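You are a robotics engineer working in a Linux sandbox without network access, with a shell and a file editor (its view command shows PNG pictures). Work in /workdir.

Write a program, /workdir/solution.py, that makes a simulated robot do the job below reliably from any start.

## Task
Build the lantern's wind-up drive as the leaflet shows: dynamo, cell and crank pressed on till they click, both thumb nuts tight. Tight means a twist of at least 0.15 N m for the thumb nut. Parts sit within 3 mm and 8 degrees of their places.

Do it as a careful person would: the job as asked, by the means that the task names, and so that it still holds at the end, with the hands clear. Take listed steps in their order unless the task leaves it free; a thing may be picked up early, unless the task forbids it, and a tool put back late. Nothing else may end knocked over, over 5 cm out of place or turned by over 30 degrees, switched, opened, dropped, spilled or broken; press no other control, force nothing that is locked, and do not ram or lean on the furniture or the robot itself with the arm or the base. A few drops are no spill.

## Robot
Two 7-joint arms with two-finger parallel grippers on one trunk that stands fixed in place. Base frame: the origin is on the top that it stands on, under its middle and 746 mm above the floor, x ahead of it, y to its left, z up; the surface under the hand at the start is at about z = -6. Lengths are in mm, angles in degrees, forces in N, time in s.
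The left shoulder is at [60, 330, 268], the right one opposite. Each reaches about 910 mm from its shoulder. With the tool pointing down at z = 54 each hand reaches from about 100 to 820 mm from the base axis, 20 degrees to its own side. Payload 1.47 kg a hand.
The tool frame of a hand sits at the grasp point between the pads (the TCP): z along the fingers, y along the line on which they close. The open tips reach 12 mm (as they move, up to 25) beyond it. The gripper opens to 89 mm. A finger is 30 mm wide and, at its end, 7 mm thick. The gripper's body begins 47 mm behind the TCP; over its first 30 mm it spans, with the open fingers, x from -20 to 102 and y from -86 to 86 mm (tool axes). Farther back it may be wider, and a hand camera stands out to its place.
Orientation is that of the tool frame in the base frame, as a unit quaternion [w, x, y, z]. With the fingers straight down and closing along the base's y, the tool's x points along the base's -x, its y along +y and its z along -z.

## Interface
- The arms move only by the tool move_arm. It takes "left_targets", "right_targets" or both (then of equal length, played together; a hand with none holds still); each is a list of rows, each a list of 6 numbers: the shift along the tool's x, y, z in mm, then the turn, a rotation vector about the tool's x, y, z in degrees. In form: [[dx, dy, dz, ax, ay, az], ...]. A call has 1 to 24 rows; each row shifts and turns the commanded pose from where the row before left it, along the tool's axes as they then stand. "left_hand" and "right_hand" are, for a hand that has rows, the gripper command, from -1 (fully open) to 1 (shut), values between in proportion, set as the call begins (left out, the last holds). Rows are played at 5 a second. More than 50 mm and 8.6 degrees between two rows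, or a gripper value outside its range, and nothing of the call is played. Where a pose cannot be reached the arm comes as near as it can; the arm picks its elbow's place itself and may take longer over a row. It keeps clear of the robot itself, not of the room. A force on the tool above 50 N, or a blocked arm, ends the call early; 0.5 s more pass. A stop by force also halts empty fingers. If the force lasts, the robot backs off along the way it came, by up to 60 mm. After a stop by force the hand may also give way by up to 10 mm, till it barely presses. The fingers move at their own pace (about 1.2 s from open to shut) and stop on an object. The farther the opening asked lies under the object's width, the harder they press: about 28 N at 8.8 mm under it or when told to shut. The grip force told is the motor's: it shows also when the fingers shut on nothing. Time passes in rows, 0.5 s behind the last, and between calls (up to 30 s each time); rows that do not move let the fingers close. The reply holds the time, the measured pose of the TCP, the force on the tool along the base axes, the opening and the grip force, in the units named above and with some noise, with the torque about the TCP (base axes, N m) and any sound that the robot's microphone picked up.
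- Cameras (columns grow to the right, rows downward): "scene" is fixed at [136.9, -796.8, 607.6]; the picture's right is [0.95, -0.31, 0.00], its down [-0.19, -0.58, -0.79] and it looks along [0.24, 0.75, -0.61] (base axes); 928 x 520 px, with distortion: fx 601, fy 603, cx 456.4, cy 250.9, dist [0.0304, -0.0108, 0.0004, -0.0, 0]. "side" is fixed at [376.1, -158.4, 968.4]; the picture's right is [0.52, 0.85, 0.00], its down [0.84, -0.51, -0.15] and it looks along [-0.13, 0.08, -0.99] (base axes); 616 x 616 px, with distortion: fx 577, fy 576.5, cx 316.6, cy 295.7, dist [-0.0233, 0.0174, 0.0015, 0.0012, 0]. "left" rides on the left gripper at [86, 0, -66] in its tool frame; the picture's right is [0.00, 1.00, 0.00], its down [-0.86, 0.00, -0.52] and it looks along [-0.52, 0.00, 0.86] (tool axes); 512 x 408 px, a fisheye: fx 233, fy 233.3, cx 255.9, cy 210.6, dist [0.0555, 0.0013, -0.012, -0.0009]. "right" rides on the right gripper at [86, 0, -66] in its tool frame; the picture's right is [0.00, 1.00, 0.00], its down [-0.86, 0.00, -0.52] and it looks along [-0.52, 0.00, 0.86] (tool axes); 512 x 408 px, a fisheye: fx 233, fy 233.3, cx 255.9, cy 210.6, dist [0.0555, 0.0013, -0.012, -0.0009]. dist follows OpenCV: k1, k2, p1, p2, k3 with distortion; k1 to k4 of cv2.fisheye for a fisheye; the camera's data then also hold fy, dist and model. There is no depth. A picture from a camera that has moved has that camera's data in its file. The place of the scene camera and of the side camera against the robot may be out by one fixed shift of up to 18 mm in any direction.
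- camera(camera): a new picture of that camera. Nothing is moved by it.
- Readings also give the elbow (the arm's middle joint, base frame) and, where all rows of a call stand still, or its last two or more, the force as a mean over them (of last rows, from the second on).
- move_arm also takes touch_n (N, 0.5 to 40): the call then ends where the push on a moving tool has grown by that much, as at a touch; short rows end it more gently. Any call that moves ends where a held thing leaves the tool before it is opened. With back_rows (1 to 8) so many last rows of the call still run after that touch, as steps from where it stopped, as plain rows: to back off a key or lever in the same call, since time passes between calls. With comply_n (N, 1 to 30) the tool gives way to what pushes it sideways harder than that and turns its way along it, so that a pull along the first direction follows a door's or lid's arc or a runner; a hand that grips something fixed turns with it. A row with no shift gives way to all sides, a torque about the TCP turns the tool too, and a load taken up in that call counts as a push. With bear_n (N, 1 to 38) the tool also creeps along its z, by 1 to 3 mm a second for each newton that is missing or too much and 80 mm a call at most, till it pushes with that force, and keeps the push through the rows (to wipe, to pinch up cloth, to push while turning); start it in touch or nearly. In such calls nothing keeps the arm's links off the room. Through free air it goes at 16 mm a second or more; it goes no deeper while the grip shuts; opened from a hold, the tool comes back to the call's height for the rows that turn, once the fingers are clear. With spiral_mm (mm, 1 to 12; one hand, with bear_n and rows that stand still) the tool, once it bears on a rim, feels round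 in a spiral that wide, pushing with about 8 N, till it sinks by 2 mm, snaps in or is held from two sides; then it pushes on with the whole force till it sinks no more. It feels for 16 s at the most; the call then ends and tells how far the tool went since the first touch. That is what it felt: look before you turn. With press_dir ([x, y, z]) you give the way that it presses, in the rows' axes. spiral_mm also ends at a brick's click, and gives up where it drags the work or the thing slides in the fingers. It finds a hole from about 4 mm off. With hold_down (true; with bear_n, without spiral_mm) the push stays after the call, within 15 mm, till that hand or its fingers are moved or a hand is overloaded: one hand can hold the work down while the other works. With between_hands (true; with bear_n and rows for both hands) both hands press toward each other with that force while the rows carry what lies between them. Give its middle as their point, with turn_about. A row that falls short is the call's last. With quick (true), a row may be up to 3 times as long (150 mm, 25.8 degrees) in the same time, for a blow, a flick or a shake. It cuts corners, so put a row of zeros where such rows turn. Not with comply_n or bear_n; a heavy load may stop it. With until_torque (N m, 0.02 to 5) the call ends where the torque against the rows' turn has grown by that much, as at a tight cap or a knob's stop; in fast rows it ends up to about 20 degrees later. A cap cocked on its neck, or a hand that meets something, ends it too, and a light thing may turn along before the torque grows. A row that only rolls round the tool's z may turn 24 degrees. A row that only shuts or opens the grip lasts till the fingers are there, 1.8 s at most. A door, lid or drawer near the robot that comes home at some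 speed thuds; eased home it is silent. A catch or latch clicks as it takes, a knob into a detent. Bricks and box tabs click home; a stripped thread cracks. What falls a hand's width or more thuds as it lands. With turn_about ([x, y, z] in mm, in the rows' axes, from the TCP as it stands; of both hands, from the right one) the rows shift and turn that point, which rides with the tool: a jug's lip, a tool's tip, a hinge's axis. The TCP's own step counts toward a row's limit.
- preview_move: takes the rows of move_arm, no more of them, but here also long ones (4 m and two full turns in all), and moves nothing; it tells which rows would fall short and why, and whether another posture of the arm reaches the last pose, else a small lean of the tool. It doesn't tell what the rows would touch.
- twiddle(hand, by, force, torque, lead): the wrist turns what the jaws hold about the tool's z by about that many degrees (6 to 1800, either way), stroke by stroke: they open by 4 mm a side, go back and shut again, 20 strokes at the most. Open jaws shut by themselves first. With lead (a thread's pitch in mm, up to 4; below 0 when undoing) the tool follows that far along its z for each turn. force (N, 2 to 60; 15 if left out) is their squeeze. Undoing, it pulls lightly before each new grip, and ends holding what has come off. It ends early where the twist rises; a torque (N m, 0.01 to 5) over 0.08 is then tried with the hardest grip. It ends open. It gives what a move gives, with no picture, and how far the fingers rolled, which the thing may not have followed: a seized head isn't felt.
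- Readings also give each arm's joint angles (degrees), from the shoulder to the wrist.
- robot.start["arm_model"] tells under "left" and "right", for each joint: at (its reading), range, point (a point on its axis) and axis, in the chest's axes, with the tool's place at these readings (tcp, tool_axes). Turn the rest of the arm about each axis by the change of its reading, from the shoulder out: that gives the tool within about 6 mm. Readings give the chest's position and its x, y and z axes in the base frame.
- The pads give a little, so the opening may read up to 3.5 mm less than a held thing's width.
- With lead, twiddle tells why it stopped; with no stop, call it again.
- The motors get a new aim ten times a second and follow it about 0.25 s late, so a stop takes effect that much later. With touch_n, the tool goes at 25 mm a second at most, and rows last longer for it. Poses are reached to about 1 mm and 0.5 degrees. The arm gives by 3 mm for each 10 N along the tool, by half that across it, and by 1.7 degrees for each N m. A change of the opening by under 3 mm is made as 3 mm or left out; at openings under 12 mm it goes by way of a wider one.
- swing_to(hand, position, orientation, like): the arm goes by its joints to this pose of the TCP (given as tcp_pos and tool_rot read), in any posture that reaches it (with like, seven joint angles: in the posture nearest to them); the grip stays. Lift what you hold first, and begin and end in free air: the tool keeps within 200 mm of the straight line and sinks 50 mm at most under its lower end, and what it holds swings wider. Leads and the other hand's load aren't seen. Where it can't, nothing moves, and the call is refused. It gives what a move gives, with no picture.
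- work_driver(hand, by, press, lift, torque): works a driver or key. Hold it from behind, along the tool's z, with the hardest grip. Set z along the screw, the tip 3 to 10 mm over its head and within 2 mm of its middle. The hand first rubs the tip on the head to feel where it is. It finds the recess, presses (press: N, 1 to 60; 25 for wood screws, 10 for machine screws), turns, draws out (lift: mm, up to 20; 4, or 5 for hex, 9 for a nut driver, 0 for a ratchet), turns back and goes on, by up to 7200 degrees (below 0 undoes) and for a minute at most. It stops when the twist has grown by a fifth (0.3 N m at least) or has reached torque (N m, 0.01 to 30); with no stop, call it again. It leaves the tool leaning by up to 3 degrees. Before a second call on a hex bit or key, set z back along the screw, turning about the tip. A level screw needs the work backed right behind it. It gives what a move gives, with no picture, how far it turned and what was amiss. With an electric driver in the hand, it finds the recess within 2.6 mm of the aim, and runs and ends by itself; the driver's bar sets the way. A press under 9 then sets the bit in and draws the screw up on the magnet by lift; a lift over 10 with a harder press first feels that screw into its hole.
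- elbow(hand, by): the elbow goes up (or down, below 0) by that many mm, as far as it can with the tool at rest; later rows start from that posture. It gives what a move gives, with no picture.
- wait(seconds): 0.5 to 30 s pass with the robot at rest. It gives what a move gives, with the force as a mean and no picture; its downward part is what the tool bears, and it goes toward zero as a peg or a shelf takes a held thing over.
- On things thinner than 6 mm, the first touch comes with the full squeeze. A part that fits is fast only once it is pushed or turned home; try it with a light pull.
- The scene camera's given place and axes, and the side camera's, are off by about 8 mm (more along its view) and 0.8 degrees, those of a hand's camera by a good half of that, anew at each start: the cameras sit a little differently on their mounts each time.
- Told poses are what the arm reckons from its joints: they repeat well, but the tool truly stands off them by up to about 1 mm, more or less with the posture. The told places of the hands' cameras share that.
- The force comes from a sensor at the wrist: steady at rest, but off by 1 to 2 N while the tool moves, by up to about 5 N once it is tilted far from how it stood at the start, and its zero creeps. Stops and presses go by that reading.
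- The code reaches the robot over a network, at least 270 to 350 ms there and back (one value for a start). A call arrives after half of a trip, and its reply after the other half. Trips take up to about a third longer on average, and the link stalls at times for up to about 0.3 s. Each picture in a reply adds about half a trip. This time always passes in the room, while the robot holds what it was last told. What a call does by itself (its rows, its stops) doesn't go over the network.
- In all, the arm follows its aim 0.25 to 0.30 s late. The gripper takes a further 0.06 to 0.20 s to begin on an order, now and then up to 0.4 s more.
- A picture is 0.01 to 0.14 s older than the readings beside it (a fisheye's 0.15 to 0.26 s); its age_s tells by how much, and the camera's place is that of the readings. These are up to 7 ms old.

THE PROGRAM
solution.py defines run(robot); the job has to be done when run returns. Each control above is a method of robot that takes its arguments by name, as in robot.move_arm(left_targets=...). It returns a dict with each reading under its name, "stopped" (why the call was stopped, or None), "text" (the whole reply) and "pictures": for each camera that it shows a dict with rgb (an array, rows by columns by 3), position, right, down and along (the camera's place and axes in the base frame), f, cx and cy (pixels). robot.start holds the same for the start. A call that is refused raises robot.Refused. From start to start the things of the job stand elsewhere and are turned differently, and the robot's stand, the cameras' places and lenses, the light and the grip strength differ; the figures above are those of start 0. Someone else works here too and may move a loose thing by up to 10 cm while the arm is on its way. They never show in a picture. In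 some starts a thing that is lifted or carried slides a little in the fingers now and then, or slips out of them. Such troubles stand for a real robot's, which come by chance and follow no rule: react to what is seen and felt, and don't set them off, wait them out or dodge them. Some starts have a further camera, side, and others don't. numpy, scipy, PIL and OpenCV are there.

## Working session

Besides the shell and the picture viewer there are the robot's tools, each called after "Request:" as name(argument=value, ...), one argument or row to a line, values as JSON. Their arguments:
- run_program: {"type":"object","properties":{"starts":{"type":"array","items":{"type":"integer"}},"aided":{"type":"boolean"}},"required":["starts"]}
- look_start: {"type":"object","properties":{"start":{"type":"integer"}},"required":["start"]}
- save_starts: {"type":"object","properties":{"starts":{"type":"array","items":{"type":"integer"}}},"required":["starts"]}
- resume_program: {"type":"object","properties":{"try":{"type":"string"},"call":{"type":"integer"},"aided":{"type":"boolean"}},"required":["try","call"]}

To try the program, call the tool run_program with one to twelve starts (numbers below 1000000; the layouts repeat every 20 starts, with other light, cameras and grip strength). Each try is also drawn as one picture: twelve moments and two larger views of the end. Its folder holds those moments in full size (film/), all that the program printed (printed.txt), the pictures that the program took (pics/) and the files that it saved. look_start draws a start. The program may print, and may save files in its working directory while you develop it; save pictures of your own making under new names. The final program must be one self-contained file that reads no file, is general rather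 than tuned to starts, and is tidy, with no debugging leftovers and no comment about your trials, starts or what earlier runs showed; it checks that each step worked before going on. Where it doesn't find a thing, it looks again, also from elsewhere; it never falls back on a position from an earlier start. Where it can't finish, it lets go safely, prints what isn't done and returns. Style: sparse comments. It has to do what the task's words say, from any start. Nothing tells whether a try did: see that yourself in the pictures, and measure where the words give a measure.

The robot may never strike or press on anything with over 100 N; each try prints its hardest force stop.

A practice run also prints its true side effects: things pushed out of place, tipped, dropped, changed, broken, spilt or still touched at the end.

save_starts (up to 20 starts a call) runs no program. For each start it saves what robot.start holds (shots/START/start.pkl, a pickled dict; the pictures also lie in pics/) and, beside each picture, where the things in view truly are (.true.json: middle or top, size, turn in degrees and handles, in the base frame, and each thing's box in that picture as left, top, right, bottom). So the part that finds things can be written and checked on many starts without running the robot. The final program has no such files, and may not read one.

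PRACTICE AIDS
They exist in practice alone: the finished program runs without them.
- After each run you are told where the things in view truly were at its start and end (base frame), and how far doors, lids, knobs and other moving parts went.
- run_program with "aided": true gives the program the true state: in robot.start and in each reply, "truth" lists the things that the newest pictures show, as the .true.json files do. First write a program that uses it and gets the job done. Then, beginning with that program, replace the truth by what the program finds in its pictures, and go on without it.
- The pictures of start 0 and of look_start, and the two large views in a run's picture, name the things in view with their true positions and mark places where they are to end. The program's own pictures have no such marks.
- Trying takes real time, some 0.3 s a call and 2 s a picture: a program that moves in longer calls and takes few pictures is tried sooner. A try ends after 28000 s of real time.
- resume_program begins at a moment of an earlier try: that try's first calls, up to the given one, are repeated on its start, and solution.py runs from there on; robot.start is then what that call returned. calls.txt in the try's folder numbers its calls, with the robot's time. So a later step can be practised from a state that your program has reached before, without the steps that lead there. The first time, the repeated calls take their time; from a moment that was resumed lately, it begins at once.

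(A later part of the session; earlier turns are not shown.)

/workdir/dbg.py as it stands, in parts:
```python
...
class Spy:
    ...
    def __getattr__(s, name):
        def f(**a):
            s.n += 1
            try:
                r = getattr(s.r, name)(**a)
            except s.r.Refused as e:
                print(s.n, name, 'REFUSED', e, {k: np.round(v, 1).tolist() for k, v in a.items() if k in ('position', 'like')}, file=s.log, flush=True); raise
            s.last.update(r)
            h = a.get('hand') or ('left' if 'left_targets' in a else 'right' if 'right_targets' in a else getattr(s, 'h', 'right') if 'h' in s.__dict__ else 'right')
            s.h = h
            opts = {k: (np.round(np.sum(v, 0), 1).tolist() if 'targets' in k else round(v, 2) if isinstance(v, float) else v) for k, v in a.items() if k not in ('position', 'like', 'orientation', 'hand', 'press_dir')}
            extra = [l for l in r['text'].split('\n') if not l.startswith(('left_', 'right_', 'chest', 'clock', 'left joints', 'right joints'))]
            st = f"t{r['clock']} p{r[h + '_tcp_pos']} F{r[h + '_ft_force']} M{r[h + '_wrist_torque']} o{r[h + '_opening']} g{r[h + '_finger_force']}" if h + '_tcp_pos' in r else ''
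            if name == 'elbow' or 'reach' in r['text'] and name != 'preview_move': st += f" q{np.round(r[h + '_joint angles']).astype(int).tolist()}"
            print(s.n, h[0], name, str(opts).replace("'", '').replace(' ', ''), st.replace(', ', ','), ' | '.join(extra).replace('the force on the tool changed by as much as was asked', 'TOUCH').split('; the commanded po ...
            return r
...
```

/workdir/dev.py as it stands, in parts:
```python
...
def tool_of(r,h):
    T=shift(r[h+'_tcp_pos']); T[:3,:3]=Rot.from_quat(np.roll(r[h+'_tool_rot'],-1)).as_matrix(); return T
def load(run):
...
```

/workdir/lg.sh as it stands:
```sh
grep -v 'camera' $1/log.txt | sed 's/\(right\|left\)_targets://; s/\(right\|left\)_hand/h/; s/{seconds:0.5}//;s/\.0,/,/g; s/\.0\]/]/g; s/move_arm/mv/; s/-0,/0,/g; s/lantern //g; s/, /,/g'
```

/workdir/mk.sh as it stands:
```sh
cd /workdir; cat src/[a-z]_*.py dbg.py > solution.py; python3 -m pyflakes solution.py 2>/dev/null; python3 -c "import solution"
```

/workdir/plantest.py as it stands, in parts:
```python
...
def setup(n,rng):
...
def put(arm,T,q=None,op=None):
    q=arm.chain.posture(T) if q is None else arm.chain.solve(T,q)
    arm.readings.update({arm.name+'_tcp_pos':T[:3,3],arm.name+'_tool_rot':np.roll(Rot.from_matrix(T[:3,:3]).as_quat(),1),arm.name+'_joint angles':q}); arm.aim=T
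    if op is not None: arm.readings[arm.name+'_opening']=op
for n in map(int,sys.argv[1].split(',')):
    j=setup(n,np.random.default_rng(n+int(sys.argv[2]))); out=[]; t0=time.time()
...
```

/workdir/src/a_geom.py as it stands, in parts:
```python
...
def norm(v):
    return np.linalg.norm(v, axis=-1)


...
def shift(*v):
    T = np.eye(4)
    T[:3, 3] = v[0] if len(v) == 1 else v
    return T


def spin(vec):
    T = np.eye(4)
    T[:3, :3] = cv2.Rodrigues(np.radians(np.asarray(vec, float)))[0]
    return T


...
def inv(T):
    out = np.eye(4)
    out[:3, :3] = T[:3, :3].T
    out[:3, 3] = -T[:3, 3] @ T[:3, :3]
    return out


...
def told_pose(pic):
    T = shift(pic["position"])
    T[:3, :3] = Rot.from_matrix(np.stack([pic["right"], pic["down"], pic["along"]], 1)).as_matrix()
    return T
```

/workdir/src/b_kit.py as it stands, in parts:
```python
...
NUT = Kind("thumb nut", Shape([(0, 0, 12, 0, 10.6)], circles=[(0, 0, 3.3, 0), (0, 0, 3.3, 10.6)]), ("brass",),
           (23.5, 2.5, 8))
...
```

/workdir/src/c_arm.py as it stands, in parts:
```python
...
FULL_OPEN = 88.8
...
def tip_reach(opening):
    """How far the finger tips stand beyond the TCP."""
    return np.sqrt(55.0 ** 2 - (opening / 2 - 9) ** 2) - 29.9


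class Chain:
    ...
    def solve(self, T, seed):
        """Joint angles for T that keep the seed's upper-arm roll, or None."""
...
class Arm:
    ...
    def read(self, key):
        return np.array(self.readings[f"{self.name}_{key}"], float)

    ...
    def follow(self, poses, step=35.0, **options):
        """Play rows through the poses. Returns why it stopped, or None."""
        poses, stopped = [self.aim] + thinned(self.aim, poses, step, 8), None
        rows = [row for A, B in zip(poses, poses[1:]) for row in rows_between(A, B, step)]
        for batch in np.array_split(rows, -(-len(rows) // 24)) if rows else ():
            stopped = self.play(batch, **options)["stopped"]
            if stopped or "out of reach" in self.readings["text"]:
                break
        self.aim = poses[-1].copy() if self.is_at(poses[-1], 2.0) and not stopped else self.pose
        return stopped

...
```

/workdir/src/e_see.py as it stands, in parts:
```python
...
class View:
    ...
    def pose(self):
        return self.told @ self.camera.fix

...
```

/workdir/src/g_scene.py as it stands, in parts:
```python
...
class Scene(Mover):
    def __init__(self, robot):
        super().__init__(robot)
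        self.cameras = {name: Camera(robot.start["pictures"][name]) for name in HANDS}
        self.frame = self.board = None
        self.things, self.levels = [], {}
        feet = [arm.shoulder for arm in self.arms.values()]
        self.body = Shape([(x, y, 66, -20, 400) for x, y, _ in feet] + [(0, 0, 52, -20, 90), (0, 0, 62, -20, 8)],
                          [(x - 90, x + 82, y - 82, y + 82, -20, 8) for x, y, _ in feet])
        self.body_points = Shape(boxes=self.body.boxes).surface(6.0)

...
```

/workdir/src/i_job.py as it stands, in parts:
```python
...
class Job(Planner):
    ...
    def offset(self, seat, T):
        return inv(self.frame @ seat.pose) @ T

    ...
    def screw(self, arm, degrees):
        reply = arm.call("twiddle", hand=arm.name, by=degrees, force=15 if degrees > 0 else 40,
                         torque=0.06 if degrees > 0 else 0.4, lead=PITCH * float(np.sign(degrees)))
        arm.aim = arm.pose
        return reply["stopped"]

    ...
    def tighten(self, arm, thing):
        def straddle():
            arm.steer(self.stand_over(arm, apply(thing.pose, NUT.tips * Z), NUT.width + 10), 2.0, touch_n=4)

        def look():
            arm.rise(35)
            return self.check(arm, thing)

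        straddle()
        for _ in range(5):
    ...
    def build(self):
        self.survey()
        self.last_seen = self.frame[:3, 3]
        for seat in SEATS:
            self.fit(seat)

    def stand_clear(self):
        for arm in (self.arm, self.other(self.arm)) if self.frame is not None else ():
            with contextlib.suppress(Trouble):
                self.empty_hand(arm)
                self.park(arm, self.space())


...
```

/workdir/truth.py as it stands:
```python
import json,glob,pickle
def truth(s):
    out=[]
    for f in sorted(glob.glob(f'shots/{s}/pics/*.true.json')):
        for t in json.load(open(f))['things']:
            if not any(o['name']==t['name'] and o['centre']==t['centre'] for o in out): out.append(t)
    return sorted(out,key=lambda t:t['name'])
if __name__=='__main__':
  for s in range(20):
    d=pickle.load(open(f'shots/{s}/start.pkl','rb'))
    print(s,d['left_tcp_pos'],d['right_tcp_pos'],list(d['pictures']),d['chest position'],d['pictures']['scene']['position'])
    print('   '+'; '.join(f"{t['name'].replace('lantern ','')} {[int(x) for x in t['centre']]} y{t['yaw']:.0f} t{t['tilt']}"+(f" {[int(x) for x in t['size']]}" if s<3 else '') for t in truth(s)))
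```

```bash
cd /workdir && cat > dry.py <<'E'
# kinematic dry run with stubbed vision and random faults: only finds crashes
import sys
argv=sys.argv
src=open('/workdir/plantest.py').read().split("for n in map(int")[0]
exec(src)
n,seed,pf=int(argv[1]),int(argv[2]),float(argv[3]); rng=np.random.default_rng(seed)
j=setup(n,rng); R=j.robot; R.note=lambda *a: print(*a) if a[0]=='TROUBLE' else None; R.keep=lambda *a:None; R.width=0
rd=j.arms['left'].readings
def reply(**k): return dict(dict(text='every row is in reach',stopped=None),**k)
def move_arm(**a):
    h='left' if 'left_targets' in a else 'right'; arm=j.arms[h]; T=arm.pose; assert 0<len(a[h+'_targets'])<=24
    for r in a[h+'_targets']:
        assert norm(r[:3])<=50 and norm(r[3:])<=8.6,r
        T=T@shift(r[:3])@spin(r[3:]); q=arm.chain.solve(T,arm.joints)
        if q is None: return reply(text='out of reach')
        put(arm,T,q) if False else rd.update({h+'_tcp_pos':T[:3,3],h+'_tool_rot':np.roll(Rot.from_matrix(T[:3,:3]).as_quat(),1),h+'_joint angles':q})
        if 'touch_n' in a and (rng.random()<pf/8 or T[2,3]<5): return reply(stopped='touch')
    if h+'_hand' in a:
        o=FULL_OPEN*(1-a[h+'_hand'])/2; rd[h+'_opening']=max(o,R.width); R.width=0
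    if arm.load and rng.random()<pf/3: rd[h+'_opening']=0
    if a[h+'_targets'][0][5]==1.2: rd[h+'_wrist_torque']=[0,0,rd[h+'_wrist_torque'][2]+0.1*(rng.random()>pf)]
    return reply(text='heard: snap' if a.get('bear_n',0)>20 and rng.random()>pf else '')
R.move_arm=move_arm; R.preview_move=lambda **a: reply(text='short' if rng.random()<pf else 'ok'); R.wait=R.elbow=lambda **a: reply(); R.twiddle=lambda **a: reply(stopped='x')
def camera(camera):
    p=dict(R.start['pictures'][camera]); C=j.arms[camera].pose@inv(tool_of(R.start,camera))@told_pose(p)
    p.update(position=C[:3,3],right=C[:3,0],down=C[:3,1],along=C[:3,2]); return dict(pictures={camera:p})
R.camera=camera
def fit_part(v,k,T,*a,**kw): return T
def edge_score(*a): return 100,0.5*(rng.random()>pf/3)
def fit_frame(v,g,*a,**k): return g
def fit_held(v,k,h,*a): return h
def capped(v,T): return T
def spot_frame(v): return []
home={id(t):(t.kind,t.pose) for t in j.things}; keepalive=list(j.things)
def match_part(views,kind,centre,*a): return 1.0*(rng.random()>pf/3),min((t for t in j.things if t.kind is kind),key=lambda t:norm(t.centre-centre)).pose
def identify(views,*a):
    for t in keepalive:
        if t not in j.things: t.pose=home[id(t)][1]; t.seat=None; j.things.append(t)
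j.identify=identify; j.survey=lambda:None
pk=j.pick
def pick(t,p): R.width=0; old=p.arm.grip; p.arm.grip=lambda o:(setattr(R,'width',p.grasp.width*(o==0)),old(o)); 
def pick(t,p):
    old=p.arm.grip; p.arm.grip=lambda o:(setattr(R,'width',p.grasp.width*(o==0)),old(o))
    try: return pk(t,p)
    finally: del p.arm.grip
j.pick=pick
t0=time.time()
try: j.build(); print('done')
except Trouble as t: print('stopped',t)
j.stand_clear(); print(len(j.done),round(time.time()-t0))
E
(python3 dry.py 3 0 0 2>&1 | tail -8) & (python3 dry.py 0 1 0.1 2>&1 | grep -v Trying | tail -30); wait
```

```text
TROUBLE a thumb nut is not tight
Trying again: a thumb nut is not tight
TROUBLE a thumb nut is not tight
Trying again: a thumb nut is not tight
TROUBLE a thumb nut is not tight
Trying again: a thumb nut is not tight
stopped the thumb nut could not be fitted
9 46
TROUBLE the dynamo slipped out
TROUBLE the dynamo has moved
TROUBLE something is in the way at the dynamo
TROUBLE the cell slipped out
TROUBLE the blue gear slipped out
TROUBLE the blue gear has moved
TROUBLE the top plate does not find its place
TROUBLE a thumb nut is not tight
TROUBLE the frame has moved
TROUBLE the frame has moved
TROUBLE a thumb nut is not tight
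TROUBLE a thumb nut is not tight
TROUBLE a thumb nut is not tight
TROUBLE a thumb nut is not tight
TROUBLE a thumb nut is not tight
TROUBLE a thumb nut is not tight
TROUBLE a thumb nut is not tight
stopped the thumb nut could not be fitted
9 60
```

```bash
cd /workdir && python3 - <<'E'
s=open('src/i_job.py').read()
s=s.replace("""        straddle()
        for _ in range(5):
            if self.screw(arm, 900) or self.offset(thing.seat, arm.pose)[2, 3] < tip_reach(NUT.width) + 1:
                break
        left = look()
""","""        straddle()
        top = arm.pose[2, 3]
        for _ in range(5):
            if self.screw(arm, 900) or self.offset(thing.seat, arm.pose)[2, 3] < tip_reach(NUT.width) + 1:
                break
        thing.pose = shift(0, 0, -min(top - arm.pose[2, 3], self.offset(thing.seat, thing.pose)[2, 3])) @ thing.pose
        left = look()
""")
open('src/i_job.py','w').write(s)
s=open('dry.py').read()
s=s.replace("R.twiddle=lambda **a: reply(stopped='x')","R.twiddle=lambda **a: (move_arm(**{a['hand']+'_targets':[[0,0,a['by']/360,0,0,0]]}),reply())[1]")
open('dry.py','w').write(s)
E
(python3 dry.py 3 0 0 2>&1 | tail -8) & (python3 dry.py 0 2 0.15 2>&1 | grep -v Trying | tail -30); wait; sh mk.sh
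```

```text
TROUBLE the frame has moved
TROUBLE the axle slipped out
Traceback (most recent call last):
  File "/workdir/dry.py", line 48, in <module>
    try: j.build(); print('done')
         ~~~~~~~^^
  File "/workdir/src/i_job.py", line 268, in build
    self.fit(seat)
    ~~~~~~~~^^^^^^
  File "/workdir/src/i_job.py", line 248, in fit
    self.advance(seat, attempt)
    ~~~~~~~~~~~~^^^^^^^^^^^^^^^
  File "/workdir/src/i_job.py", line 206, in advance
    self.last_seen = thing.centre
                     ^^^^^^^^^^^^
AttributeError: 'NoneType' object has no attribute 'centre'
done
12 71
```

Request:
run_program(
  starts=[0,1,2,3,4,5,13,14],
  aided=true,
)

```text
start 0: the program ran to its end; ended at 1587 s after 767 calls; force stops 0; side effects: none; picture: runs/011_start0/film.png
truly, at the start (base frame, mm): axle middle [239.0, 56.0, 36.0], turned -87.0 degrees; axle middle [241.0, 11.0, 36.0], turned -87.0 degrees; axle middle [244.0, -34.0, 36.0], turned -87.0 degrees; yellow gear middle [392.0, 126.0, 9.0], turned 164.0 degrees; blue gear middle [446.0, 26.0, 12.0], turned 113.0 degrees; white gear middle [215.0, -392.0, 22.0], turned -54.0 degrees; top plate middle [253.0, -184.0, 17.0], turned -87.0 degrees; dynamo middle [486.0, -87.0, 19.0], turned -31.0 degrees; storage cell middle [292.0, 125.0, 3.0], turned 121.0 degrees; thumb nut middle [282.0, -36.0, 8.0], turned -101.0 degrees; thumb nut middle [207.0, -330.0, 8.0], turned 15.0 degrees; lantern crank middle [474.0, -366.0, 12.0], turned -168.0 degrees; lantern drive frame middle [391.0, -150.0, 41.0], turned -87.0 degrees; leaflet middle [619.0, -137.0, 136.0], turned -87.0 degrees; project board middle [456.0, -146.0, 8.0], turned -87.0 degrees
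truly, at the end (base frame, mm): axle middle [393.0, -192.0, 42.0], turned -26.0 degrees; axle middle [391.0, -160.0, 42.0], turned -102.0 degrees; axle middle [389.0, -127.0, 42.0], turned -39.0 degrees; yellow gear middle [389.0, -128.0, 42.0], turned 152.0 degrees; blue gear middle [392.0, -160.0, 52.0], turned 116.0 degrees; white gear middle [393.0, -192.0, 72.0], turned 55.0 degrees; top plate middle [390.0, -149.0, 67.0], turned -87.0 degrees; dynamo middle [387.0, -95.0, 25.0], turned -43.0 degrees; storage cell middle [353.0, -92.0, 26.0], turned 0.0 degrees; thumb nut middle [385.0, -60.0, 75.0], turned -120.0 degrees; thumb nut middle [288.0, -371.0, 8.0], turned 45.0 degrees; lantern crank middle [474.0, -366.0, 12.0], turned -168.0 degrees
Trying again: the thumb nut slipped out
Stopped because the thumb nut could not be fitted. Not fitted: thumb nut, crank.
calls 767 cpu 248 clock 1586.4

start 1: the program ran to its end; ended at 1926 s after 789 calls; force stops 0; side effects: none; picture: runs/011_start1/film.png
truly, at the start (base frame, mm): axle middle [160.0, 158.0, 39.0], turned -86.0 degrees; axle middle [164.0, 113.0, 39.0], turned -86.0 degrees; axle middle [167.0, 68.0, 39.0], turned -86.0 degrees; yellow gear middle [283.0, 229.0, 12.0], turned -76.0 degrees; blue gear middle [341.0, 154.0, 16.0], turned 62.0 degrees; white gear middle [400.0, -274.0, 25.0], turned -158.0 degrees; top plate middle [179.0, -81.0, 21.0], turned -86.0 degrees; dynamo middle [163.0, 226.0, 13.0], turned 70.0 degrees; storage cell middle [124.0, 17.0, 15.0], turned -87.0 degrees; thumb nut middle [336.0, -279.0, 12.0], turned -8.0 degrees; thumb nut middle [492.0, -289.0, 12.0], turned 92.0 degrees; lantern crank middle [295.0, -193.0, 15.0], turned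 -126.0 degrees; leaflet middle [544.0, -28.0, 139.0], turned -86.0 degrees; lantern drive frame middle [316.0, -46.0, 45.0], turned -86.0 degrees; project board middle [381.0, -41.0, 12.0], turned -86.0 degrees
truly, at the end (base frame, mm): axle middle [307.0, -97.0, 45.0], turned -152.0 degrees; axle middle [309.0, -65.0, 45.0], turned -122.0 degrees; axle middle [310.0, -32.0, 45.0], turned -118.0 degrees; yellow gear middle [311.0, -32.0, 46.0], turned -92.0 degrees; blue gear middle [309.0, -65.0, 56.0], turned 30.0 degrees; white gear middle [307.0, -98.0, 75.0], turned -99.0 degrees; top plate middle [309.0, -55.0, 71.0], turned -93.0 degrees; dynamo middle [312.0, 0.0, 29.0], turned 56.0 degrees; storage cell middle [278.0, 7.0, 30.0], turned 63.0 degrees; thumb nut middle [313.0, 35.0, 79.0], turned -4.0 degrees; thumb nut middle [305.0, -145.0, 80.0], turned 156.0 degrees; lantern crank middle [304.0, -115.0, 101.0], turned -98.0 degrees; leaflet middle [535.0, -225.0, 139.0], turned -85.0 degrees
Trying again: the thumb nut slipped out
Trying again: a thumb nut is not tight
Trying again: the frame has moved
Trying again: something is in the way at the crank
Trying again: the crank slipped out
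Done: the drive is built, its three press fits have clicked and both nuts are tight.
calls 789 cpu 307 clock 1925.8

start 2: the program ran to its end; ended at 1825 s after 774 calls; force stops 0; side effects: none; picture: runs/011_start2/film.png
truly, at the start (base frame, mm): axle middle [205.0, 247.0, 40.0], turned -96.0 degrees; axle middle [200.0, 202.0, 40.0], turned -96.0 degrees; axle middle [196.0, 158.0, 40.0], turned -96.0 degrees; yellow gear middle [278.0, 256.0, 16.0], turned 60.0 degrees; blue gear middle [441.0, 287.0, 12.0], turned -68.0 degrees; white gear middle [291.0, -182.0, 26.0], turned 165.0 degrees; top plate middle [181.0, 8.0, 21.0], turned -96.0 degrees; dynamo middle [209.0, 306.0, 18.0], turned 179.0 degrees; storage cell middle [403.0, -79.0, 16.0], turned 24.0 degrees; thumb nut middle [407.0, 7.0, 12.0], turned -79.0 degrees; thumb nut middle [399.0, -262.0, 9.0], turned 166.0 degrees; lantern crank middle [112.0, -35.0, 12.0], turned -157.0 degrees; leaflet middle [550.0, -4.0, 139.0], turned -96.0 degrees; project board middle [387.0, 13.0, 12.0], turned -96.0 degrees; lantern drive frame middle [323.0, 19.0, 45.0], turned -96.0 degrees
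truly, at the end (base frame, mm): axle middle [304.0, -35.0, 46.0], turned -67.0 degrees; axle middle [309.0, -2.0, 46.0], turned -100.0 degrees; axle middle [314.0, 30.0, 46.0], turned -53.0 degrees; yellow gear middle [314.0, 30.0, 46.0], turned -8.0 degrees; blue gear middle [309.0, -2.0, 56.0], turned -62.0 degrees; white gear middle [304.0, -35.0, 76.0], turned 147.0 degrees; top plate middle [310.0, 7.0, 71.0], turned -99.0 degrees; dynamo middle [319.0, 62.0, 29.0], turned 18.0 degrees; storage cell middle [286.0, 72.0, 30.0], turned -172.0 degrees; thumb nut middle [324.0, 96.0, 79.0], turned -80.0 degrees; thumb nut middle [296.0, -81.0, 79.0], turned -105.0 degrees; lantern crank middle [302.0, -52.0, 101.0], turned -97.0 degrees
Trying again: no way to take hold of the dynamo
Trying again: the white gear is not where it was
Trying again: the frame has moved
Trying again: the thumb nut does not sit in its place
Trying again: the frame has moved
Done: the drive is built, its three press fits have clicked and both nuts are tight.
calls 774 cpu 276 clock 1824.7

start 3: the program ran to its end; ended at 1671 s after 698 calls; force stops 0; side effects: none; picture: runs/011_start3/film.png
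truly, at the start (base frame, mm): axle middle [233.0, 134.0, 38.0], turned -92.0 degrees; axle middle [231.0, 89.0, 38.0], turned -92.0 degrees; axle middle [229.0, 44.0, 38.0], turned -92.0 degrees; yellow gear middle [341.0, 153.0, 14.0], turned 132.0 degrees; blue gear middle [248.0, 198.0, 10.0], turned 180.0 degrees; white gear middle [491.0, -348.0, 24.0], turned -168.0 degrees; top plate middle [222.0, -106.0, 19.0], turned -92.0 degrees; dynamo middle [178.0, -80.0, 21.0], turned -154.0 degrees; storage cell middle [421.0, 195.0, 5.0], turned 29.0 degrees; thumb nut middle [220.0, -315.0, 10.0], turned 126.0 degrees; thumb nut middle [267.0, 28.0, 10.0], turned -9.0 degrees; lantern crank middle [328.0, -319.0, 13.0], turned 154.0 degrees; leaflet middle [592.0, -97.0, 137.0], turned -92.0 degrees; lantern drive frame middle [363.0, -87.0, 43.0], turned -92.0 degrees; project board middle [428.0, -90.0, 10.0], turned -92.0 degrees
truly, at the end (base frame, mm): axle middle [358.0, -133.0, 44.0], turned -121.0 degrees; axle middle [362.0, -101.0, 44.0], turned -124.0 degrees; axle middle [366.0, -69.0, 44.0], turned -97.0 degrees; yellow gear middle [366.0, -69.0, 44.0], turned 143.0 degrees; blue gear middle [362.0, -101.0, 54.0], turned 175.0 degrees; white gear middle [359.0, -134.0, 74.0], turned -128.0 degrees; top plate middle [364.0, -91.0, 69.0], turned -96.0 degrees; dynamo middle [369.0, -37.0, 27.0], turned 155.0 degrees; storage cell middle [336.0, -28.0, 28.0], turned -22.0 degrees; thumb nut middle [353.0, -181.0, 77.0], turned 90.0 degrees; thumb nut middle [373.0, -2.0, 77.0], turned -36.0 degrees; lantern crank middle [357.0, -151.0, 99.0], turned -95.0 degrees
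Trying again: a thumb nut is not tight
Trying again: the thumb nut does not sit in its place
Trying again: a thumb nut is not tight
Done: the drive is built, its three press fits have clicked and both nuts are tight.
calls 698 cpu 187 clock 1670.6

start 4: the program ran to its end; ended at 741 s after 392 calls; force stops 0; side effects: none; picture: runs/011_start4/film.png
truly, at the start (base frame, mm): axle middle [221.0, 181.0, 41.0], turned -86.0 degrees; axle middle [224.0, 136.0, 41.0], turned -86.0 degrees; axle middle [227.0, 91.0, 41.0], turned -86.0 degrees; yellow gear middle [449.0, 141.0, 17.0], turned -13.0 degrees; blue gear middle [237.0, 253.0, 8.0], turned 9.0 degrees; white gear middle [260.0, -232.0, 27.0], turned -28.0 degrees; top plate middle [238.0, -59.0, 22.0], turned -86.0 degrees; dynamo middle [153.0, 104.0, 19.0], turned 36.0 degrees; storage cell middle [178.0, 36.0, 17.0], turned 93.0 degrees; thumb nut middle [314.0, -310.0, 4.0], turned -122.0 degrees; thumb nut middle [464.0, -121.0, 13.0], turned 40.0 degrees; lantern crank middle [456.0, -296.0, 9.0], turned 18.0 degrees; leaflet middle [604.0, -8.0, 140.0], turned -86.0 degrees; lantern drive frame middle [376.0, -24.0, 46.0], turned -86.0 degrees; project board middle [441.0, -20.0, 13.0], turned -86.0 degrees
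truly, at the end (base frame, mm): axle middle [380.0, -34.0, 47.0], turned -87.0 degrees; axle middle [335.0, -36.0, 20.0], turned 76.0 degrees; axle middle [377.0, 8.0, 47.0], turned -86.0 degrees; yellow gear middle [451.0, 142.0, 17.0], turned -13.0 degrees; blue gear middle [237.0, 253.0, 8.0], turned 9.0 degrees; white gear middle [261.0, -231.0, 27.0], turned -29.0 degrees; top plate middle [239.0, -57.0, 22.0], turned -86.0 degrees; dynamo middle [376.0, 31.0, 30.0], turned -40.0 degrees; storage cell middle [342.0, 34.0, 31.0], turned -119.0 degrees; thumb nut middle [314.0, -310.0, 4.0], turned -122.0 degrees; thumb nut middle [465.0, -121.0, 13.0], turned 39.0 degrees; lantern crank middle [456.0, -296.0, 9.0], turned 17.0 degrees
Trying again: the cell has not clicked home
Trying again: the axle does not sit in its place
Trying again: the axle has moved
Trying again: the axle is not where it was
calls 392 cpu 127 clock 740.7
CRASH AttributeError("'NoneType' object has no attribute 'centre'")

start 5: the program ran to its end; ended at 1429 s after 693 calls; force stops 0; side effects: none; picture: runs/011_start5/film.png
truly, at the start (base frame, mm): axle middle [234.0, 104.0, 40.0], turned -93.0 degrees; axle middle [231.0, 59.0, 40.0], turned -93.0 degrees; axle middle [229.0, 14.0, 40.0], turned -93.0 degrees; yellow gear middle [364.0, 94.0, 16.0], turned 74.0 degrees; blue gear middle [236.0, 168.0, 12.0], turned -35.0 degrees; white gear middle [420.0, -278.0, 26.0], turned 13.0 degrees; top plate middle [220.0, -136.0, 21.0], turned -93.0 degrees; dynamo middle [191.0, 63.0, 23.0], turned -177.0 degrees; storage cell middle [360.0, 170.0, 6.0], turned 76.0 degrees; thumb nut middle [167.0, -110.0, 12.0], turned 49.0 degrees; thumb nut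 middle [254.0, -394.0, 3.0], turned -113.0 degrees; lantern crank middle [334.0, -268.0, 15.0], turned -80.0 degrees; leaflet middle [590.0, -131.0, 139.0], turned -93.0 degrees; lantern drive frame middle [362.0, -119.0, 45.0], turned -93.0 degrees; project board middle [426.0, -122.0, 12.0], turned -93.0 degrees
truly, at the end (base frame, mm): axle middle [359.0, -162.0, 46.0], turned -49.0 degrees; axle middle [361.0, -129.0, 46.0], turned -52.0 degrees; axle middle [364.0, -97.0, 46.0], turned -63.0 degrees; yellow gear middle [364.0, -97.0, 46.0], turned 87.0 degrees; blue gear middle [361.0, -129.0, 56.0], turned -53.0 degrees; white gear middle [389.0, -204.0, 34.0], turned -17.0 degrees; top plate middle [220.0, -136.0, 21.0], turned -93.0 degrees; dynamo middle [365.0, -65.0, 29.0], turned -121.0 degrees; storage cell middle [331.0, -58.0, 30.0], turned -44.0 degrees; thumb nut middle [167.0, -110.0, 12.0], turned 49.0 degrees; thumb nut middle [254.0, -394.0, 3.0], turned -113.0 degrees; lantern crank middle [334.0, -268.0, 15.0], turned -80.0 degrees
Trying again: the white gear slipped out
Trying again: the white gear is not where it was
Trying again: the white gear is not where it was
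Trying again: the white gear is not where it was
Trying again: the white gear is not where it was
Trying again: the white gear is not where it was
Trying again: the white gear is not where it was
Trying again: the white gear is not where it was
Trying again: no way to take hold of the white gear
Trying again: the white gear is not where it was
Stopped because the white gear could not be fitted. Not fitted: white gear, top plate, thumb nut, thumb nut, crank.
calls 693 cpu 319 clock 1428.0

start 13: the program ran to its end; ended at 3417 s after 1552 calls; force stops 0; side effects: none; picture: runs/011_start13/film.png
truly, at the start (base frame, mm): axle middle [191.0, 310.0, 36.0], turned -84.0 degrees; axle middle [196.0, 265.0, 36.0], turned -84.0 degrees; axle middle [201.0, 220.0, 36.0], turned -84.0 degrees; yellow gear middle [414.0, 328.0, 12.0], turned 39.0 degrees; blue gear middle [233.0, 337.0, 12.0], turned 85.0 degrees; white gear middle [373.0, -157.0, 20.0], turned -2.0 degrees; top plate middle [218.0, 71.0, 17.0], turned -84.0 degrees; dynamo middle [170.0, 51.0, 19.0], turned -29.0 degrees; storage cell middle [450.0, 112.0, 12.0], turned 103.0 degrees; thumb nut middle [164.0, 109.0, 8.0], turned -144.0 degrees; thumb nut middle [459.0, -55.0, 8.0], turned -1.0 degrees; lantern crank middle [468.0, -177.0, 3.0], turned -11.0 degrees; leaflet middle [581.0, 136.0, 136.0], turned -84.0 degrees; project board middle [419.0, 118.0, 8.0], turned -84.0 degrees; lantern drive frame middle [354.0, 111.0, 41.0], turned -84.0 degrees
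truly, at the end (base frame, mm): axle middle [349.0, 9.0, 42.0], turned -148.0 degrees; axle middle [348.0, 41.0, 42.0], turned -69.0 degrees; axle middle [347.0, 74.0, 42.0], turned -119.0 degrees; yellow gear middle [347.0, 73.0, 42.0], turned 58.0 degrees; blue gear middle [348.0, 41.0, 52.0], turned -13.0 degrees; white gear middle [349.0, 8.0, 72.0], turned -35.0 degrees; top plate middle [348.0, 51.0, 67.0], turned -88.0 degrees; dynamo middle [346.0, 106.0, 25.0], turned 77.0 degrees; storage cell middle [312.0, 110.0, 26.0], turned 99.0 degrees; thumb nut middle [316.0, -14.0, 14.0], turned -140.0 degrees; thumb nut middle [345.0, 141.0, 75.0], turned -35.0 degrees; lantern crank middle [468.0, -177.0, 3.0], turned -11.0 degrees
Trying again: the dynamo slipped out
Trying again: the cell slipped out
Trying again: the yellow gear slipped out
Trying again: the blue gear slipped out
Trying again: the white gear slipped out
Trying again: the thumb nut does not sit in its place
Trying again: the thumb nut does not sit in its place
Trying again: the thumb nut is not where it was
Trying again: no thumb nut is to be seen
Trying again: no thumb nut is to be seen
Trying again: no thumb nut is to be seen
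Trying again: no thumb nut is to be seen
Trying again: no thumb nut is to be seen
Trying again: no thumb nut is to be seen
Trying again: no thumb nut is to be seen
Trying again: no thumb nut is to be seen
Stopped because the thumb nut could not be fitted. Not fitted: thumb nut, crank.
calls 1552 cpu 397 clock 3416.2

start 14: the program ran to its end; ended at 2864 s after 1150 calls; force stops 0; side effects: none; picture: runs/011_start14/film.png
truly, at the start (base frame, mm): axle middle [178.0, 226.0, 39.0], turned -97.0 degrees; axle middle [172.0, 181.0, 39.0], turned -97.0 degrees; axle middle [167.0, 136.0, 39.0], turned -97.0 degrees; yellow gear middle [289.0, 266.0, 13.0], turned -153.0 degrees; blue gear middle [375.0, 197.0, 15.0], turned 10.0 degrees; white gear middle [256.0, -271.0, 22.0], turned 42.0 degrees; top plate middle [149.0, -12.0, 20.0], turned -97.0 degrees; dynamo middle [85.0, 182.0, 10.0], turned 88.0 degrees; storage cell middle [447.0, 261.0, 6.0], turned 21.0 degrees; thumb nut middle [76.0, -70.0, 8.0], turned 70.0 degrees; thumb nut middle [182.0, -154.0, 11.0], turned -167.0 degrees; lantern crank middle [218.0, 153.0, 14.0], turned 141.0 degrees; leaflet middle [518.0, -32.0, 138.0], turned -97.0 degrees; project board middle [356.0, -12.0, 11.0], turned -97.0 degrees; lantern drive frame middle [291.0, -4.0, 44.0], turned -97.0 degrees
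truly, at the end (base frame, mm): axle middle [290.0, -48.0, 45.0], turned -94.0 degrees; axle middle [293.0, -15.0, 45.0], turned -95.0 degrees; axle middle [296.0, 17.0, 45.0], turned -65.0 degrees; yellow gear middle [296.0, 17.0, 45.0], turned -158.0 degrees; blue gear middle [293.0, -15.0, 55.0], turned 21.0 degrees; white gear middle [290.0, -48.0, 74.0], turned 40.0 degrees; top plate middle [294.0, -5.0, 70.0], turned -95.0 degrees; dynamo middle [299.0, 50.0, 28.0], turned -10.0 degrees; storage cell middle [266.0, 58.0, 29.0], turned 131.0 degrees; thumb nut middle [285.0, -95.0, 78.0], turned 12.0 degrees; thumb nut middle [303.0, 84.0, 78.0], turned -132.0 degrees; lantern crank middle [288.0, -65.0, 100.0], turned -96.0 degrees
Trying again: no free way for the left arm
Trying again: no free way for the left arm
Trying again: no free way for the left arm
Trying again: no free way for the left arm
Trying again: no free way for the left arm
Trying again: no free way for the left arm
Trying again: something is in the way at the cell
Trying again: something is in the way at the cell
Trying again: something is in the way at the cell
Trying again: something is in the way at the cell
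Trying again: a thumb nut is not tight
Done: the drive is built, its three press fits have clicked and both nuts are tight.
calls 1150 cpu 620 clock 2864.2
```

```bash
cd /workdir; sh lg.sh runs/011_start3 | grep '##\|REFUSED\|heard' | grep -v 'identify\|calib\|level\|pregrasp' | cut -c1-170 | sed 's/^## //' | awk '{printf "%s; ", $0} /seated/{print ""}' | head -60
```

```text
@73 board [0.50,0.93,-0.00]; @84 inspect dynamo 0.42 [177.70,-80.35,19.11] 2.64 [2.53,0.53,-1.34] -2.05; @89 plan dynamo right True [0.00,0.04,1.94] lean 0.00 0.00 left 0.00; @97 frame 1313 0.51 [1.07,0.62] 0.60; @101 entry [-0.16,0.17,4.03] [-0.26,-0.02,-0.04]; @103 push {} [-0.53,0.49,0.73] [-0.15,-0.06,-0.04]; @106 frame 1531 0.49 [-0.04,-0.57] 0.14; @106 seated dynamo [120,0.33] [-0.02,0.02,-0.13] 45.00; 
@113 press 16 1.40 []; 114 r mv {bear_n:27,[0,0,0,0,0,0]} t235.5 p[365.5,-30.6,66.8] F[-7.1,-7.3,26.4] M[-0.23,0.3,-0.02] o0.0 g23.0 heard: snap HEARD snap; @115 press 27 -0.00 [snap]; @118 frame 1769 0.50 [-0.55,0.38] -0.20; @118 seated dynamo [121,0.38] [-0.02,0.03,-0.99] 45.00; 
@132 inspect cell 0.86 [420.78,195.47,3.76] 92.02 [-0.08,0.61,-0.45] -0.87; @137 plan cell left False [1.49,0.92,0.49] lean 33.00 57.00 left 0.00; @159 inspect cell 0.68 [452.62,124.47,19.74] 0.76 [0.02,0.08,-2.56] -1.52; @163 plan cell left True [0.00,0.00,0.00] lean 0.00 0.00 left 0.00; @171 frame 1766 0.56 [-0.94,0.23] -0.33; @175 entry [-0.56,-0.21,6.64] [0.11,-0.07,0.39]; @176 down [-0.18,0.10,0.84] [-0.00,-0.07,0.39]; @179 frame 1824 0.60 [0.08,0.02] -0.05; @179 seated cell [116,0.49] [0.01,-0.00,0.03] 15.00; 
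184 l mv {bear_n:16,[0,0,0,0,0,0]} t367.1 p[331.9,-25.5,69] F[-3.8,4,14.9] M[0.17,0,-0.01] o0.0 g22.3 heard: snap HEARD snap; @185 press 16 0.70 [snap]; @188 frame 1834 0.61 [0.35,0.25] -0.06; @188 seated cell [114,0.50] [0.03,0.00,-0.95] 15.00; 
@198 inspect axle 0.49 [229.15,45.84,37.11] 0.46 [0.40,1.64,-0.03] -0.05; @204 plan axle left True [0.00,0.00,0.00] lean 0.00 0.00 left 0.00; @212 frame 1792 0.53 [-0.09,-0.22] -0.06; @216 entry [0.06,0.12,19.79] [0.06,-0.35,0.07]; @217 down [0.36,0.13,-0.31] [0.06,-0.35,0.07]; @220 frame 1827 0.50 [0.49,-0.15] 0.01; @220 seated axle [66,0.47] [-0.02,-0.01,-0.53] 30.00; 
@230 inspect axle 0.60 [230.27,89.49,36.71] 0.32 [-0.35,0.33,-0.43] -0.44; @234 plan axle left True [0.00,0.00,0.00] lean 0.00 0.00 left 0.00; @242 frame 1083 0.62 [-0.17,-0.06] -0.10; @246 entry [0.15,-0.12,32.32] [0.04,-0.30,0.36]; @248 push {} [0.14,0.18,30.22] [0.04,-0.30,0.36]; @249 down [0.67,0.30,-0.58] [0.02,-0.46,0.36]; @252 frame 1131 0.59 [0.59,0.25] -0.04; @252 seated axle [52,0.47] [-0.00,-0.02,-0.67] -45.00; 
@262 inspect axle 0.63 [231.68,134.56,37.41] 0.12 [-0.82,0.44,0.27] 0.26; @267 plan axle left True [0.00,0.10,1.20] lean 0.00 0.00 left 0.00; @275 frame 1588 0.62 [-0.23,-0.56] -0.08; @279 entry [-0.04,0.10,42.11] [-0.22,0.06,-0.11]; @281 push {} [0.26,0.31,28.01] [-0.22,0.06,-0.11]; @282 down [0.44,0.71,20.51] [-0.22,0.06,-0.11]; @285 frame 1407 0.51 [-0.03,0.08] 0.03; @285 seated axle [40,0.42] [0.00,-0.01,0.04] -60.00; 
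@295 inspect yellow gear 0.80 [340.55,154.15,12.73] 1.28 [0.38,0.01,-0.70] -1.43; @300 plan yellow gear left True [0.00,0.27,0.00] lean 0.00 0.00 left 0.00; @308 frame 971 0.58 [0.01,0.56] -0.00; @312 entry [-0.26,-0.11,39.33] [0.04,-0.08,0.02]; @313 down [0.42,0.42,0.13] [0.04,-0.08,0.02]; @316 frame 1286 0.54 [0.01,-0.22] 0.08; @316 seated yellow gear [191,0.51] [-0.00,-0.00,0.29] 105.00; 
@330 inspect blue gear 1.09 [246.06,197.74,10.06] 12.51 [-0.48,-0.02,0.63] -0.17; @334 plan blue gear right True [0.00,0.26,0.20] lean 12.51 0.00 left 0.00; @342 frame 861 0.53 [-0.13,-0.45] 0.34; @346 entry [0.47,-0.62,29.56] [0.32,-0.32,-0.36]; @347 down [0.16,-0.13,0.86] [0.32,-0.32,-0.52]; @350 frame 1133 0.49 [0.41,-0.22] 0.01; @350 seated blue gear [195,0.53] [-0.01,0.00,0.38] 90.00; 
@359 inspect white gear 0.92 [491.57,-346.91,23.29] 0.81 [0.68,-1.56,-0.57] -0.48; @363 plan white gear right True [0.00,0.00,0.00] lean 0.00 0.00 left 0.00; @371 frame 785 0.53 [0.06,0.13] -0.22; @375 entry [0.61,-0.26,19.60] [0.28,0.40,-0.35]; @376 down [0.07,0.06,1.10] [0.36,0.32,-0.35]; @379 frame 1067 0.54 [-0.47,-0.37] 0.12; @379 seated white gear [244,0.58] [-0.00,0.05,-0.19] 135.00; 
@388 inspect top plate 0.64 [222.38,-105.60,19.46] 0.93 [-0.14,0.07,0.42] 11.34; @392 plan top plate right True [0.00,0.01,0.00] lean 0.00 0.00 left 0.00; @400 frame 485 0.68 [0.33,0.11] 0.13; @404 entry [0.01,0.22,14.51] [-0.09,-0.32,0.04]; @406 push {} [-0.09,0.41,0.81] [-0.09,-0.32,-0.12]; @409 frame 593 0.60 [-0.42,-0.09] 0.04; @409 seated top plate [313,0.77] [-0.02,0.04,1.42] 0.35; 
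@418 inspect thumb nut 0.98 [267.44,27.87,11.17] 3.92 [0.39,-0.85,1.10] 0.32; @423 plan thumb nut right True [0.00,0.00,1.98] lean 0.00 0.00 left 0.00; @431 frame 724 0.45 [0.37,0.55] -0.48; @435 entry [0.54,0.64,6.94] [-0.09,0.13,-0.23]; @439 frame 1001 0.44 [0.52,1.21] -0.00; @439 seated thumb nut [102,0.61] [-0.02,0.01,4.20] 75.00; 
@446 frame 1002 0.42 [1.16,1.19] -0.76; @446 seated thumb nut [60,0.52] [-0.03,0.02,-0.66] 75.00; 
@459 twists -0.01 [0.00,0.01,0.01,0.00,-0.01,-0.01,-0.02,-0.02]; @462 frame 896 0.50 [-0.40,0.36] 0.14; @462 seated thumb nut [60,0.70] [-0.03,0.02,-0.78] 75.00; 
@462 TROUBLE a thumb nut is not tight; @468 frame 991 0.42 [-0.09,0.57] 0.04; @475 frame 586 0.51 [-0.65,-0.81] -0.34; @475 seated thumb nut [60,0.51] [-0.04,0.02,-0.22] 75.00; 
@486 twists 0.00 [0.00,0.11,0.17,0.18,0.26,0.30]; @489 frame 790 0.50 [-0.14,0.05] -0.10; @489 seated thumb nut [60,0.47] [-0.03,0.03,-0.14] 75.00; 
@502 inspect thumb nut 0.92 [219.26,-314.71,9.08] 3.11 [-1.18,0.15,-1.69] -1.60; @506 plan thumb nut right False [4.00,0.09,0.68] lean 30.00 30.00 left 0.00; @525 inspect thumb nut 0.95 [396.38,-262.05,9.15] 3.52 [0.29,-0.85,-1.58] -1.62; @530 plan thumb nut right True [0.00,0.13,1.95] lean 0.00 0.00 left 0.00; @538 frame 961 0.38 [0.15,0.77] 0.07; @542 entry [-0.40,-0.17,9.34] [-0.23,-0.11,0.14]; @544 push {} [-0.28,-0.46,8.24] [-0.23,-0.11,0.14]; @546 push {'spiral_mm': 2} [2.65,-3.53,3.75] [0.01,0.11,-0.21]; @550 frame 1158 0.23 [1.92,-0.01] 0.29; @550 seated thumb nut [96,0.11] [0.00,0.00,3.25] 105.00; 
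@550 TROUBLE the thumb nut does not sit in its place; @557 frame 1134 0.40 [0.06,0.44] -0.06; @566 inspect thumb nut 0.57 [352.71,-181.21,81.91] 5.74 [-9.41,-1.21,2.12] 70.70; @574 frame 1028 0.46 [-1.70,-0.48] -0.74; @574 seated thumb nut [73,0.33] [-0.71,-2.12,0.09] 94.92; 
@587 twists -0.01 [0.00,0.03,0.04,0.03,0.02,0.02,0.01,0.02]; @590 frame 1053 0.58 [-0.56,0.49] 0.01; @590 seated thumb nut [66,0.40] [-0.69,-2.14,-0.40] 94.92; 
@590 TROUBLE a thumb nut is not tight; @597 frame 1034 0.38 [-0.08,-0.17] -0.03; @604 frame 915 0.31 [0.84,-0.03] 0.83; @604 seated thumb nut [75,0.49] [-0.66,-2.14,0.70] 94.92; 
@614 twists 0.00 [0.00,0.17,0.18,0.23,0.29]; @617 frame 1037 0.31 [0.05,0.10] 0.19; @617 seated thumb nut [75,0.57] [-0.63,-2.15,1.09] 94.92; 
@627 inspect crank 0.68 [327.88,-318.24,11.71] 92.51 [0.08,0.02,-1.70] -1.98; @635 plan crank left False [3.84,0.03,2.08] lean 4.82 70.90 left 21.62; @659 inspect crank 0.59 [427.50,-301.35,16.73] 1.39 [-6.89,3.52,-4.26] -2.16; @662 plan crank right True [0.00,0.03,0.18] lean 0.00 0.00 left 0.00; @671 frame 610 0.46 [0.15,-0.32] -0.44; @675 entry [-0.38,0.36,7.78] [0.01,0.16,0.04]; @677 push {} [-0.65,0.86,8.07] [0.08,-0.08,0.04]; @679 push {'spiral_mm': 2} [-0.85,-1.08,2.48] [0.01,0.16,0.85]; @680 down [-0.86,-0.98,2.48] [0.01,0.16,0.85]; @683 frame 683 0.53 [-0.43,-0.18] -1.24; @683 seated crank [173,0.42] [0.01,0.02,2.52] 0.14; 
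688 r mv {bear_n:16,[0,0,0,0,0,0]} t1656.4 p[359.9,-131.9,125.9] F[-2.9,-2.3,16.3] M[-0.09,0.14,0.01] o0.0 g22.8 heard: snap HEARD snap; @689 press 16 2.60 [snap]; @692 frame 701 0.49 [-0.87,-0.11] -0.06; @692 seated crank [175,0.28] [0.01,-0.21,2.29] 1.03; 
```

View /workdir/runs/011_start1/film.png

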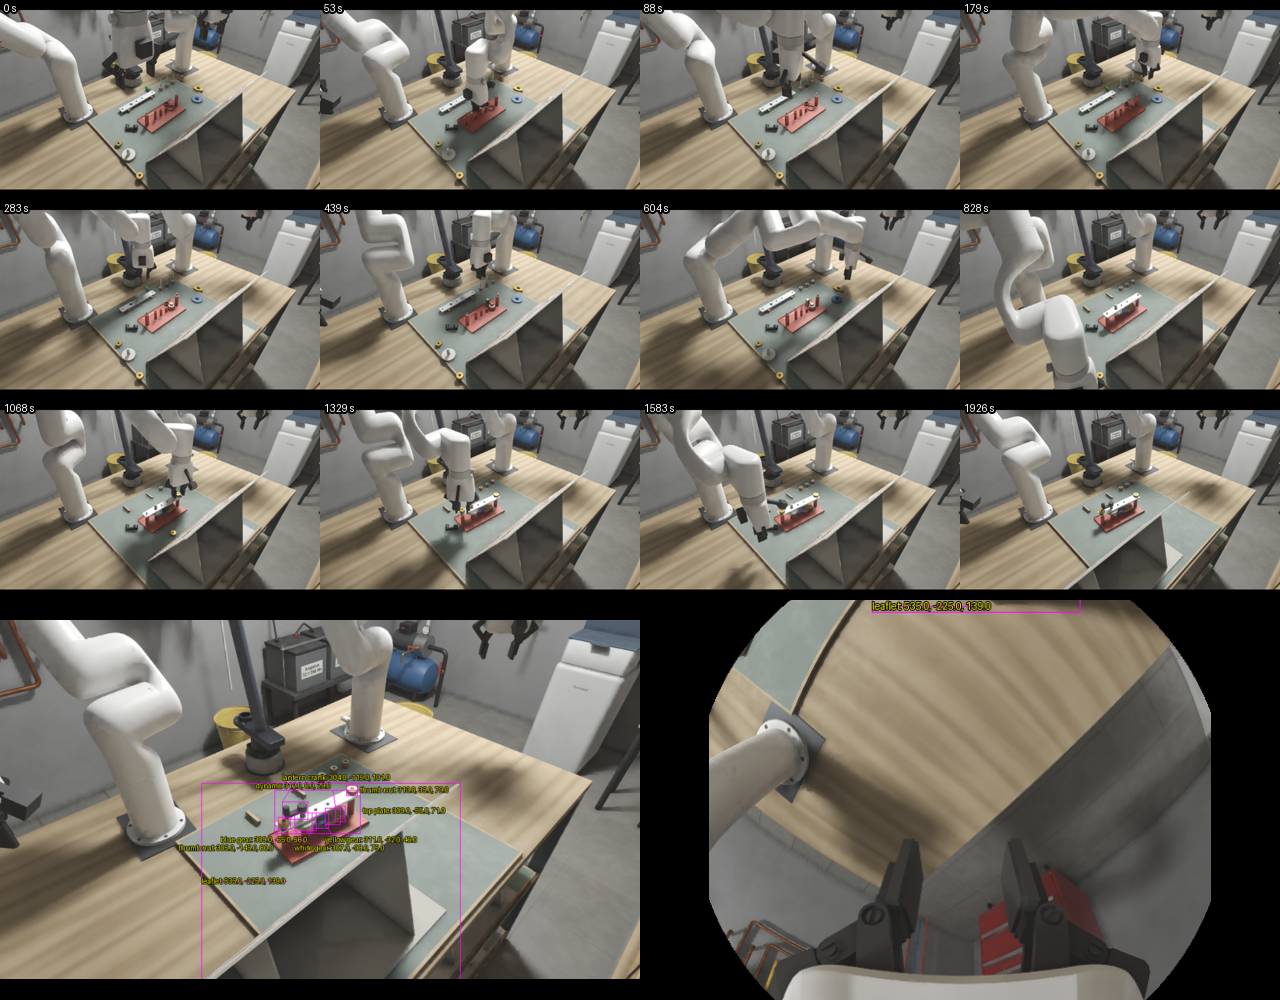

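```bash
cd /workdir && cat > tr.py <<'E'
# usage: tr.py RUNDIR name [minmove] : prints the true track of things when they change
import pickle,glob,sys,numpy as np
last={}
for f in sorted(glob.glob(f'/workdir/runs/{sys.argv[1]}/k*.pkl')):
    d=pickle.load(open(f,'rb'))
    for t in d['truth'] or []:
        if sys.argv[2] in t['name']:
            c=np.array(t.get('centre',t.get('middle'))); y=t.get('yaw',0); L=last.setdefault(t['name'],[])
            if not any(np.linalg.norm(c-a)<float(sys.argv[3]) and abs(y-b)<max(1,float(sys.argv[3])) for a,b in L[-3:]):
                L.append((c,y)); print(d['n'],t['name'][:12],c.round(1).tolist(),round(y,1),round(t.get('tilt',0),1),end='; ')
print()
E
python3 tr.py 011_start1 leaflet 1.5;  python3 tr.py 011_start1 frame 1.5; python3 tr.py 011_start1 board 1.5; python3 tr.py 011_start1 crank 2
```

```text
6 leaflet [544.0, -28.0, 139.0] -86.0 0; 79 leaflet [523.0, 251.0, -211.0] -86.0 0; 709 leaflet [535.0, -225.0, 139.0] -85.0 0; 
6 lantern driv [316.0, -46.0, 45.0] -86.0 0; 187 lantern driv [319.0, -44.0, 45.0] -87.0 0; 493 lantern driv [321.0, -45.0, 45.0] -87.0 0; 538 lantern driv [317.0, -45.0, 45.0] -89.0 0; 617 lantern driv [309.0, -53.0, 45.0] -92.0 0; 633 lantern driv [309.0, -55.0, 45.0] -93.0 0; 
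6 project boar [381.0, -41.0, 12.0] -86.0 0; 96 project boar [360.0, 239.0, -342.0] -86.0 0; 
6 lantern cran [295.0, -193.0, 15.0] -126.0 90; 694 lantern cran [307.0, -233.0, 15.0] -131.0 90; 738 lantern cran [287.0, -257.0, 20.0] 50.0 0; 760 lantern cran [304.0, -112.0, 119.0] -96.0 3; 772 lantern cran [305.0, -115.0, 102.0] -98.0 2; 
```

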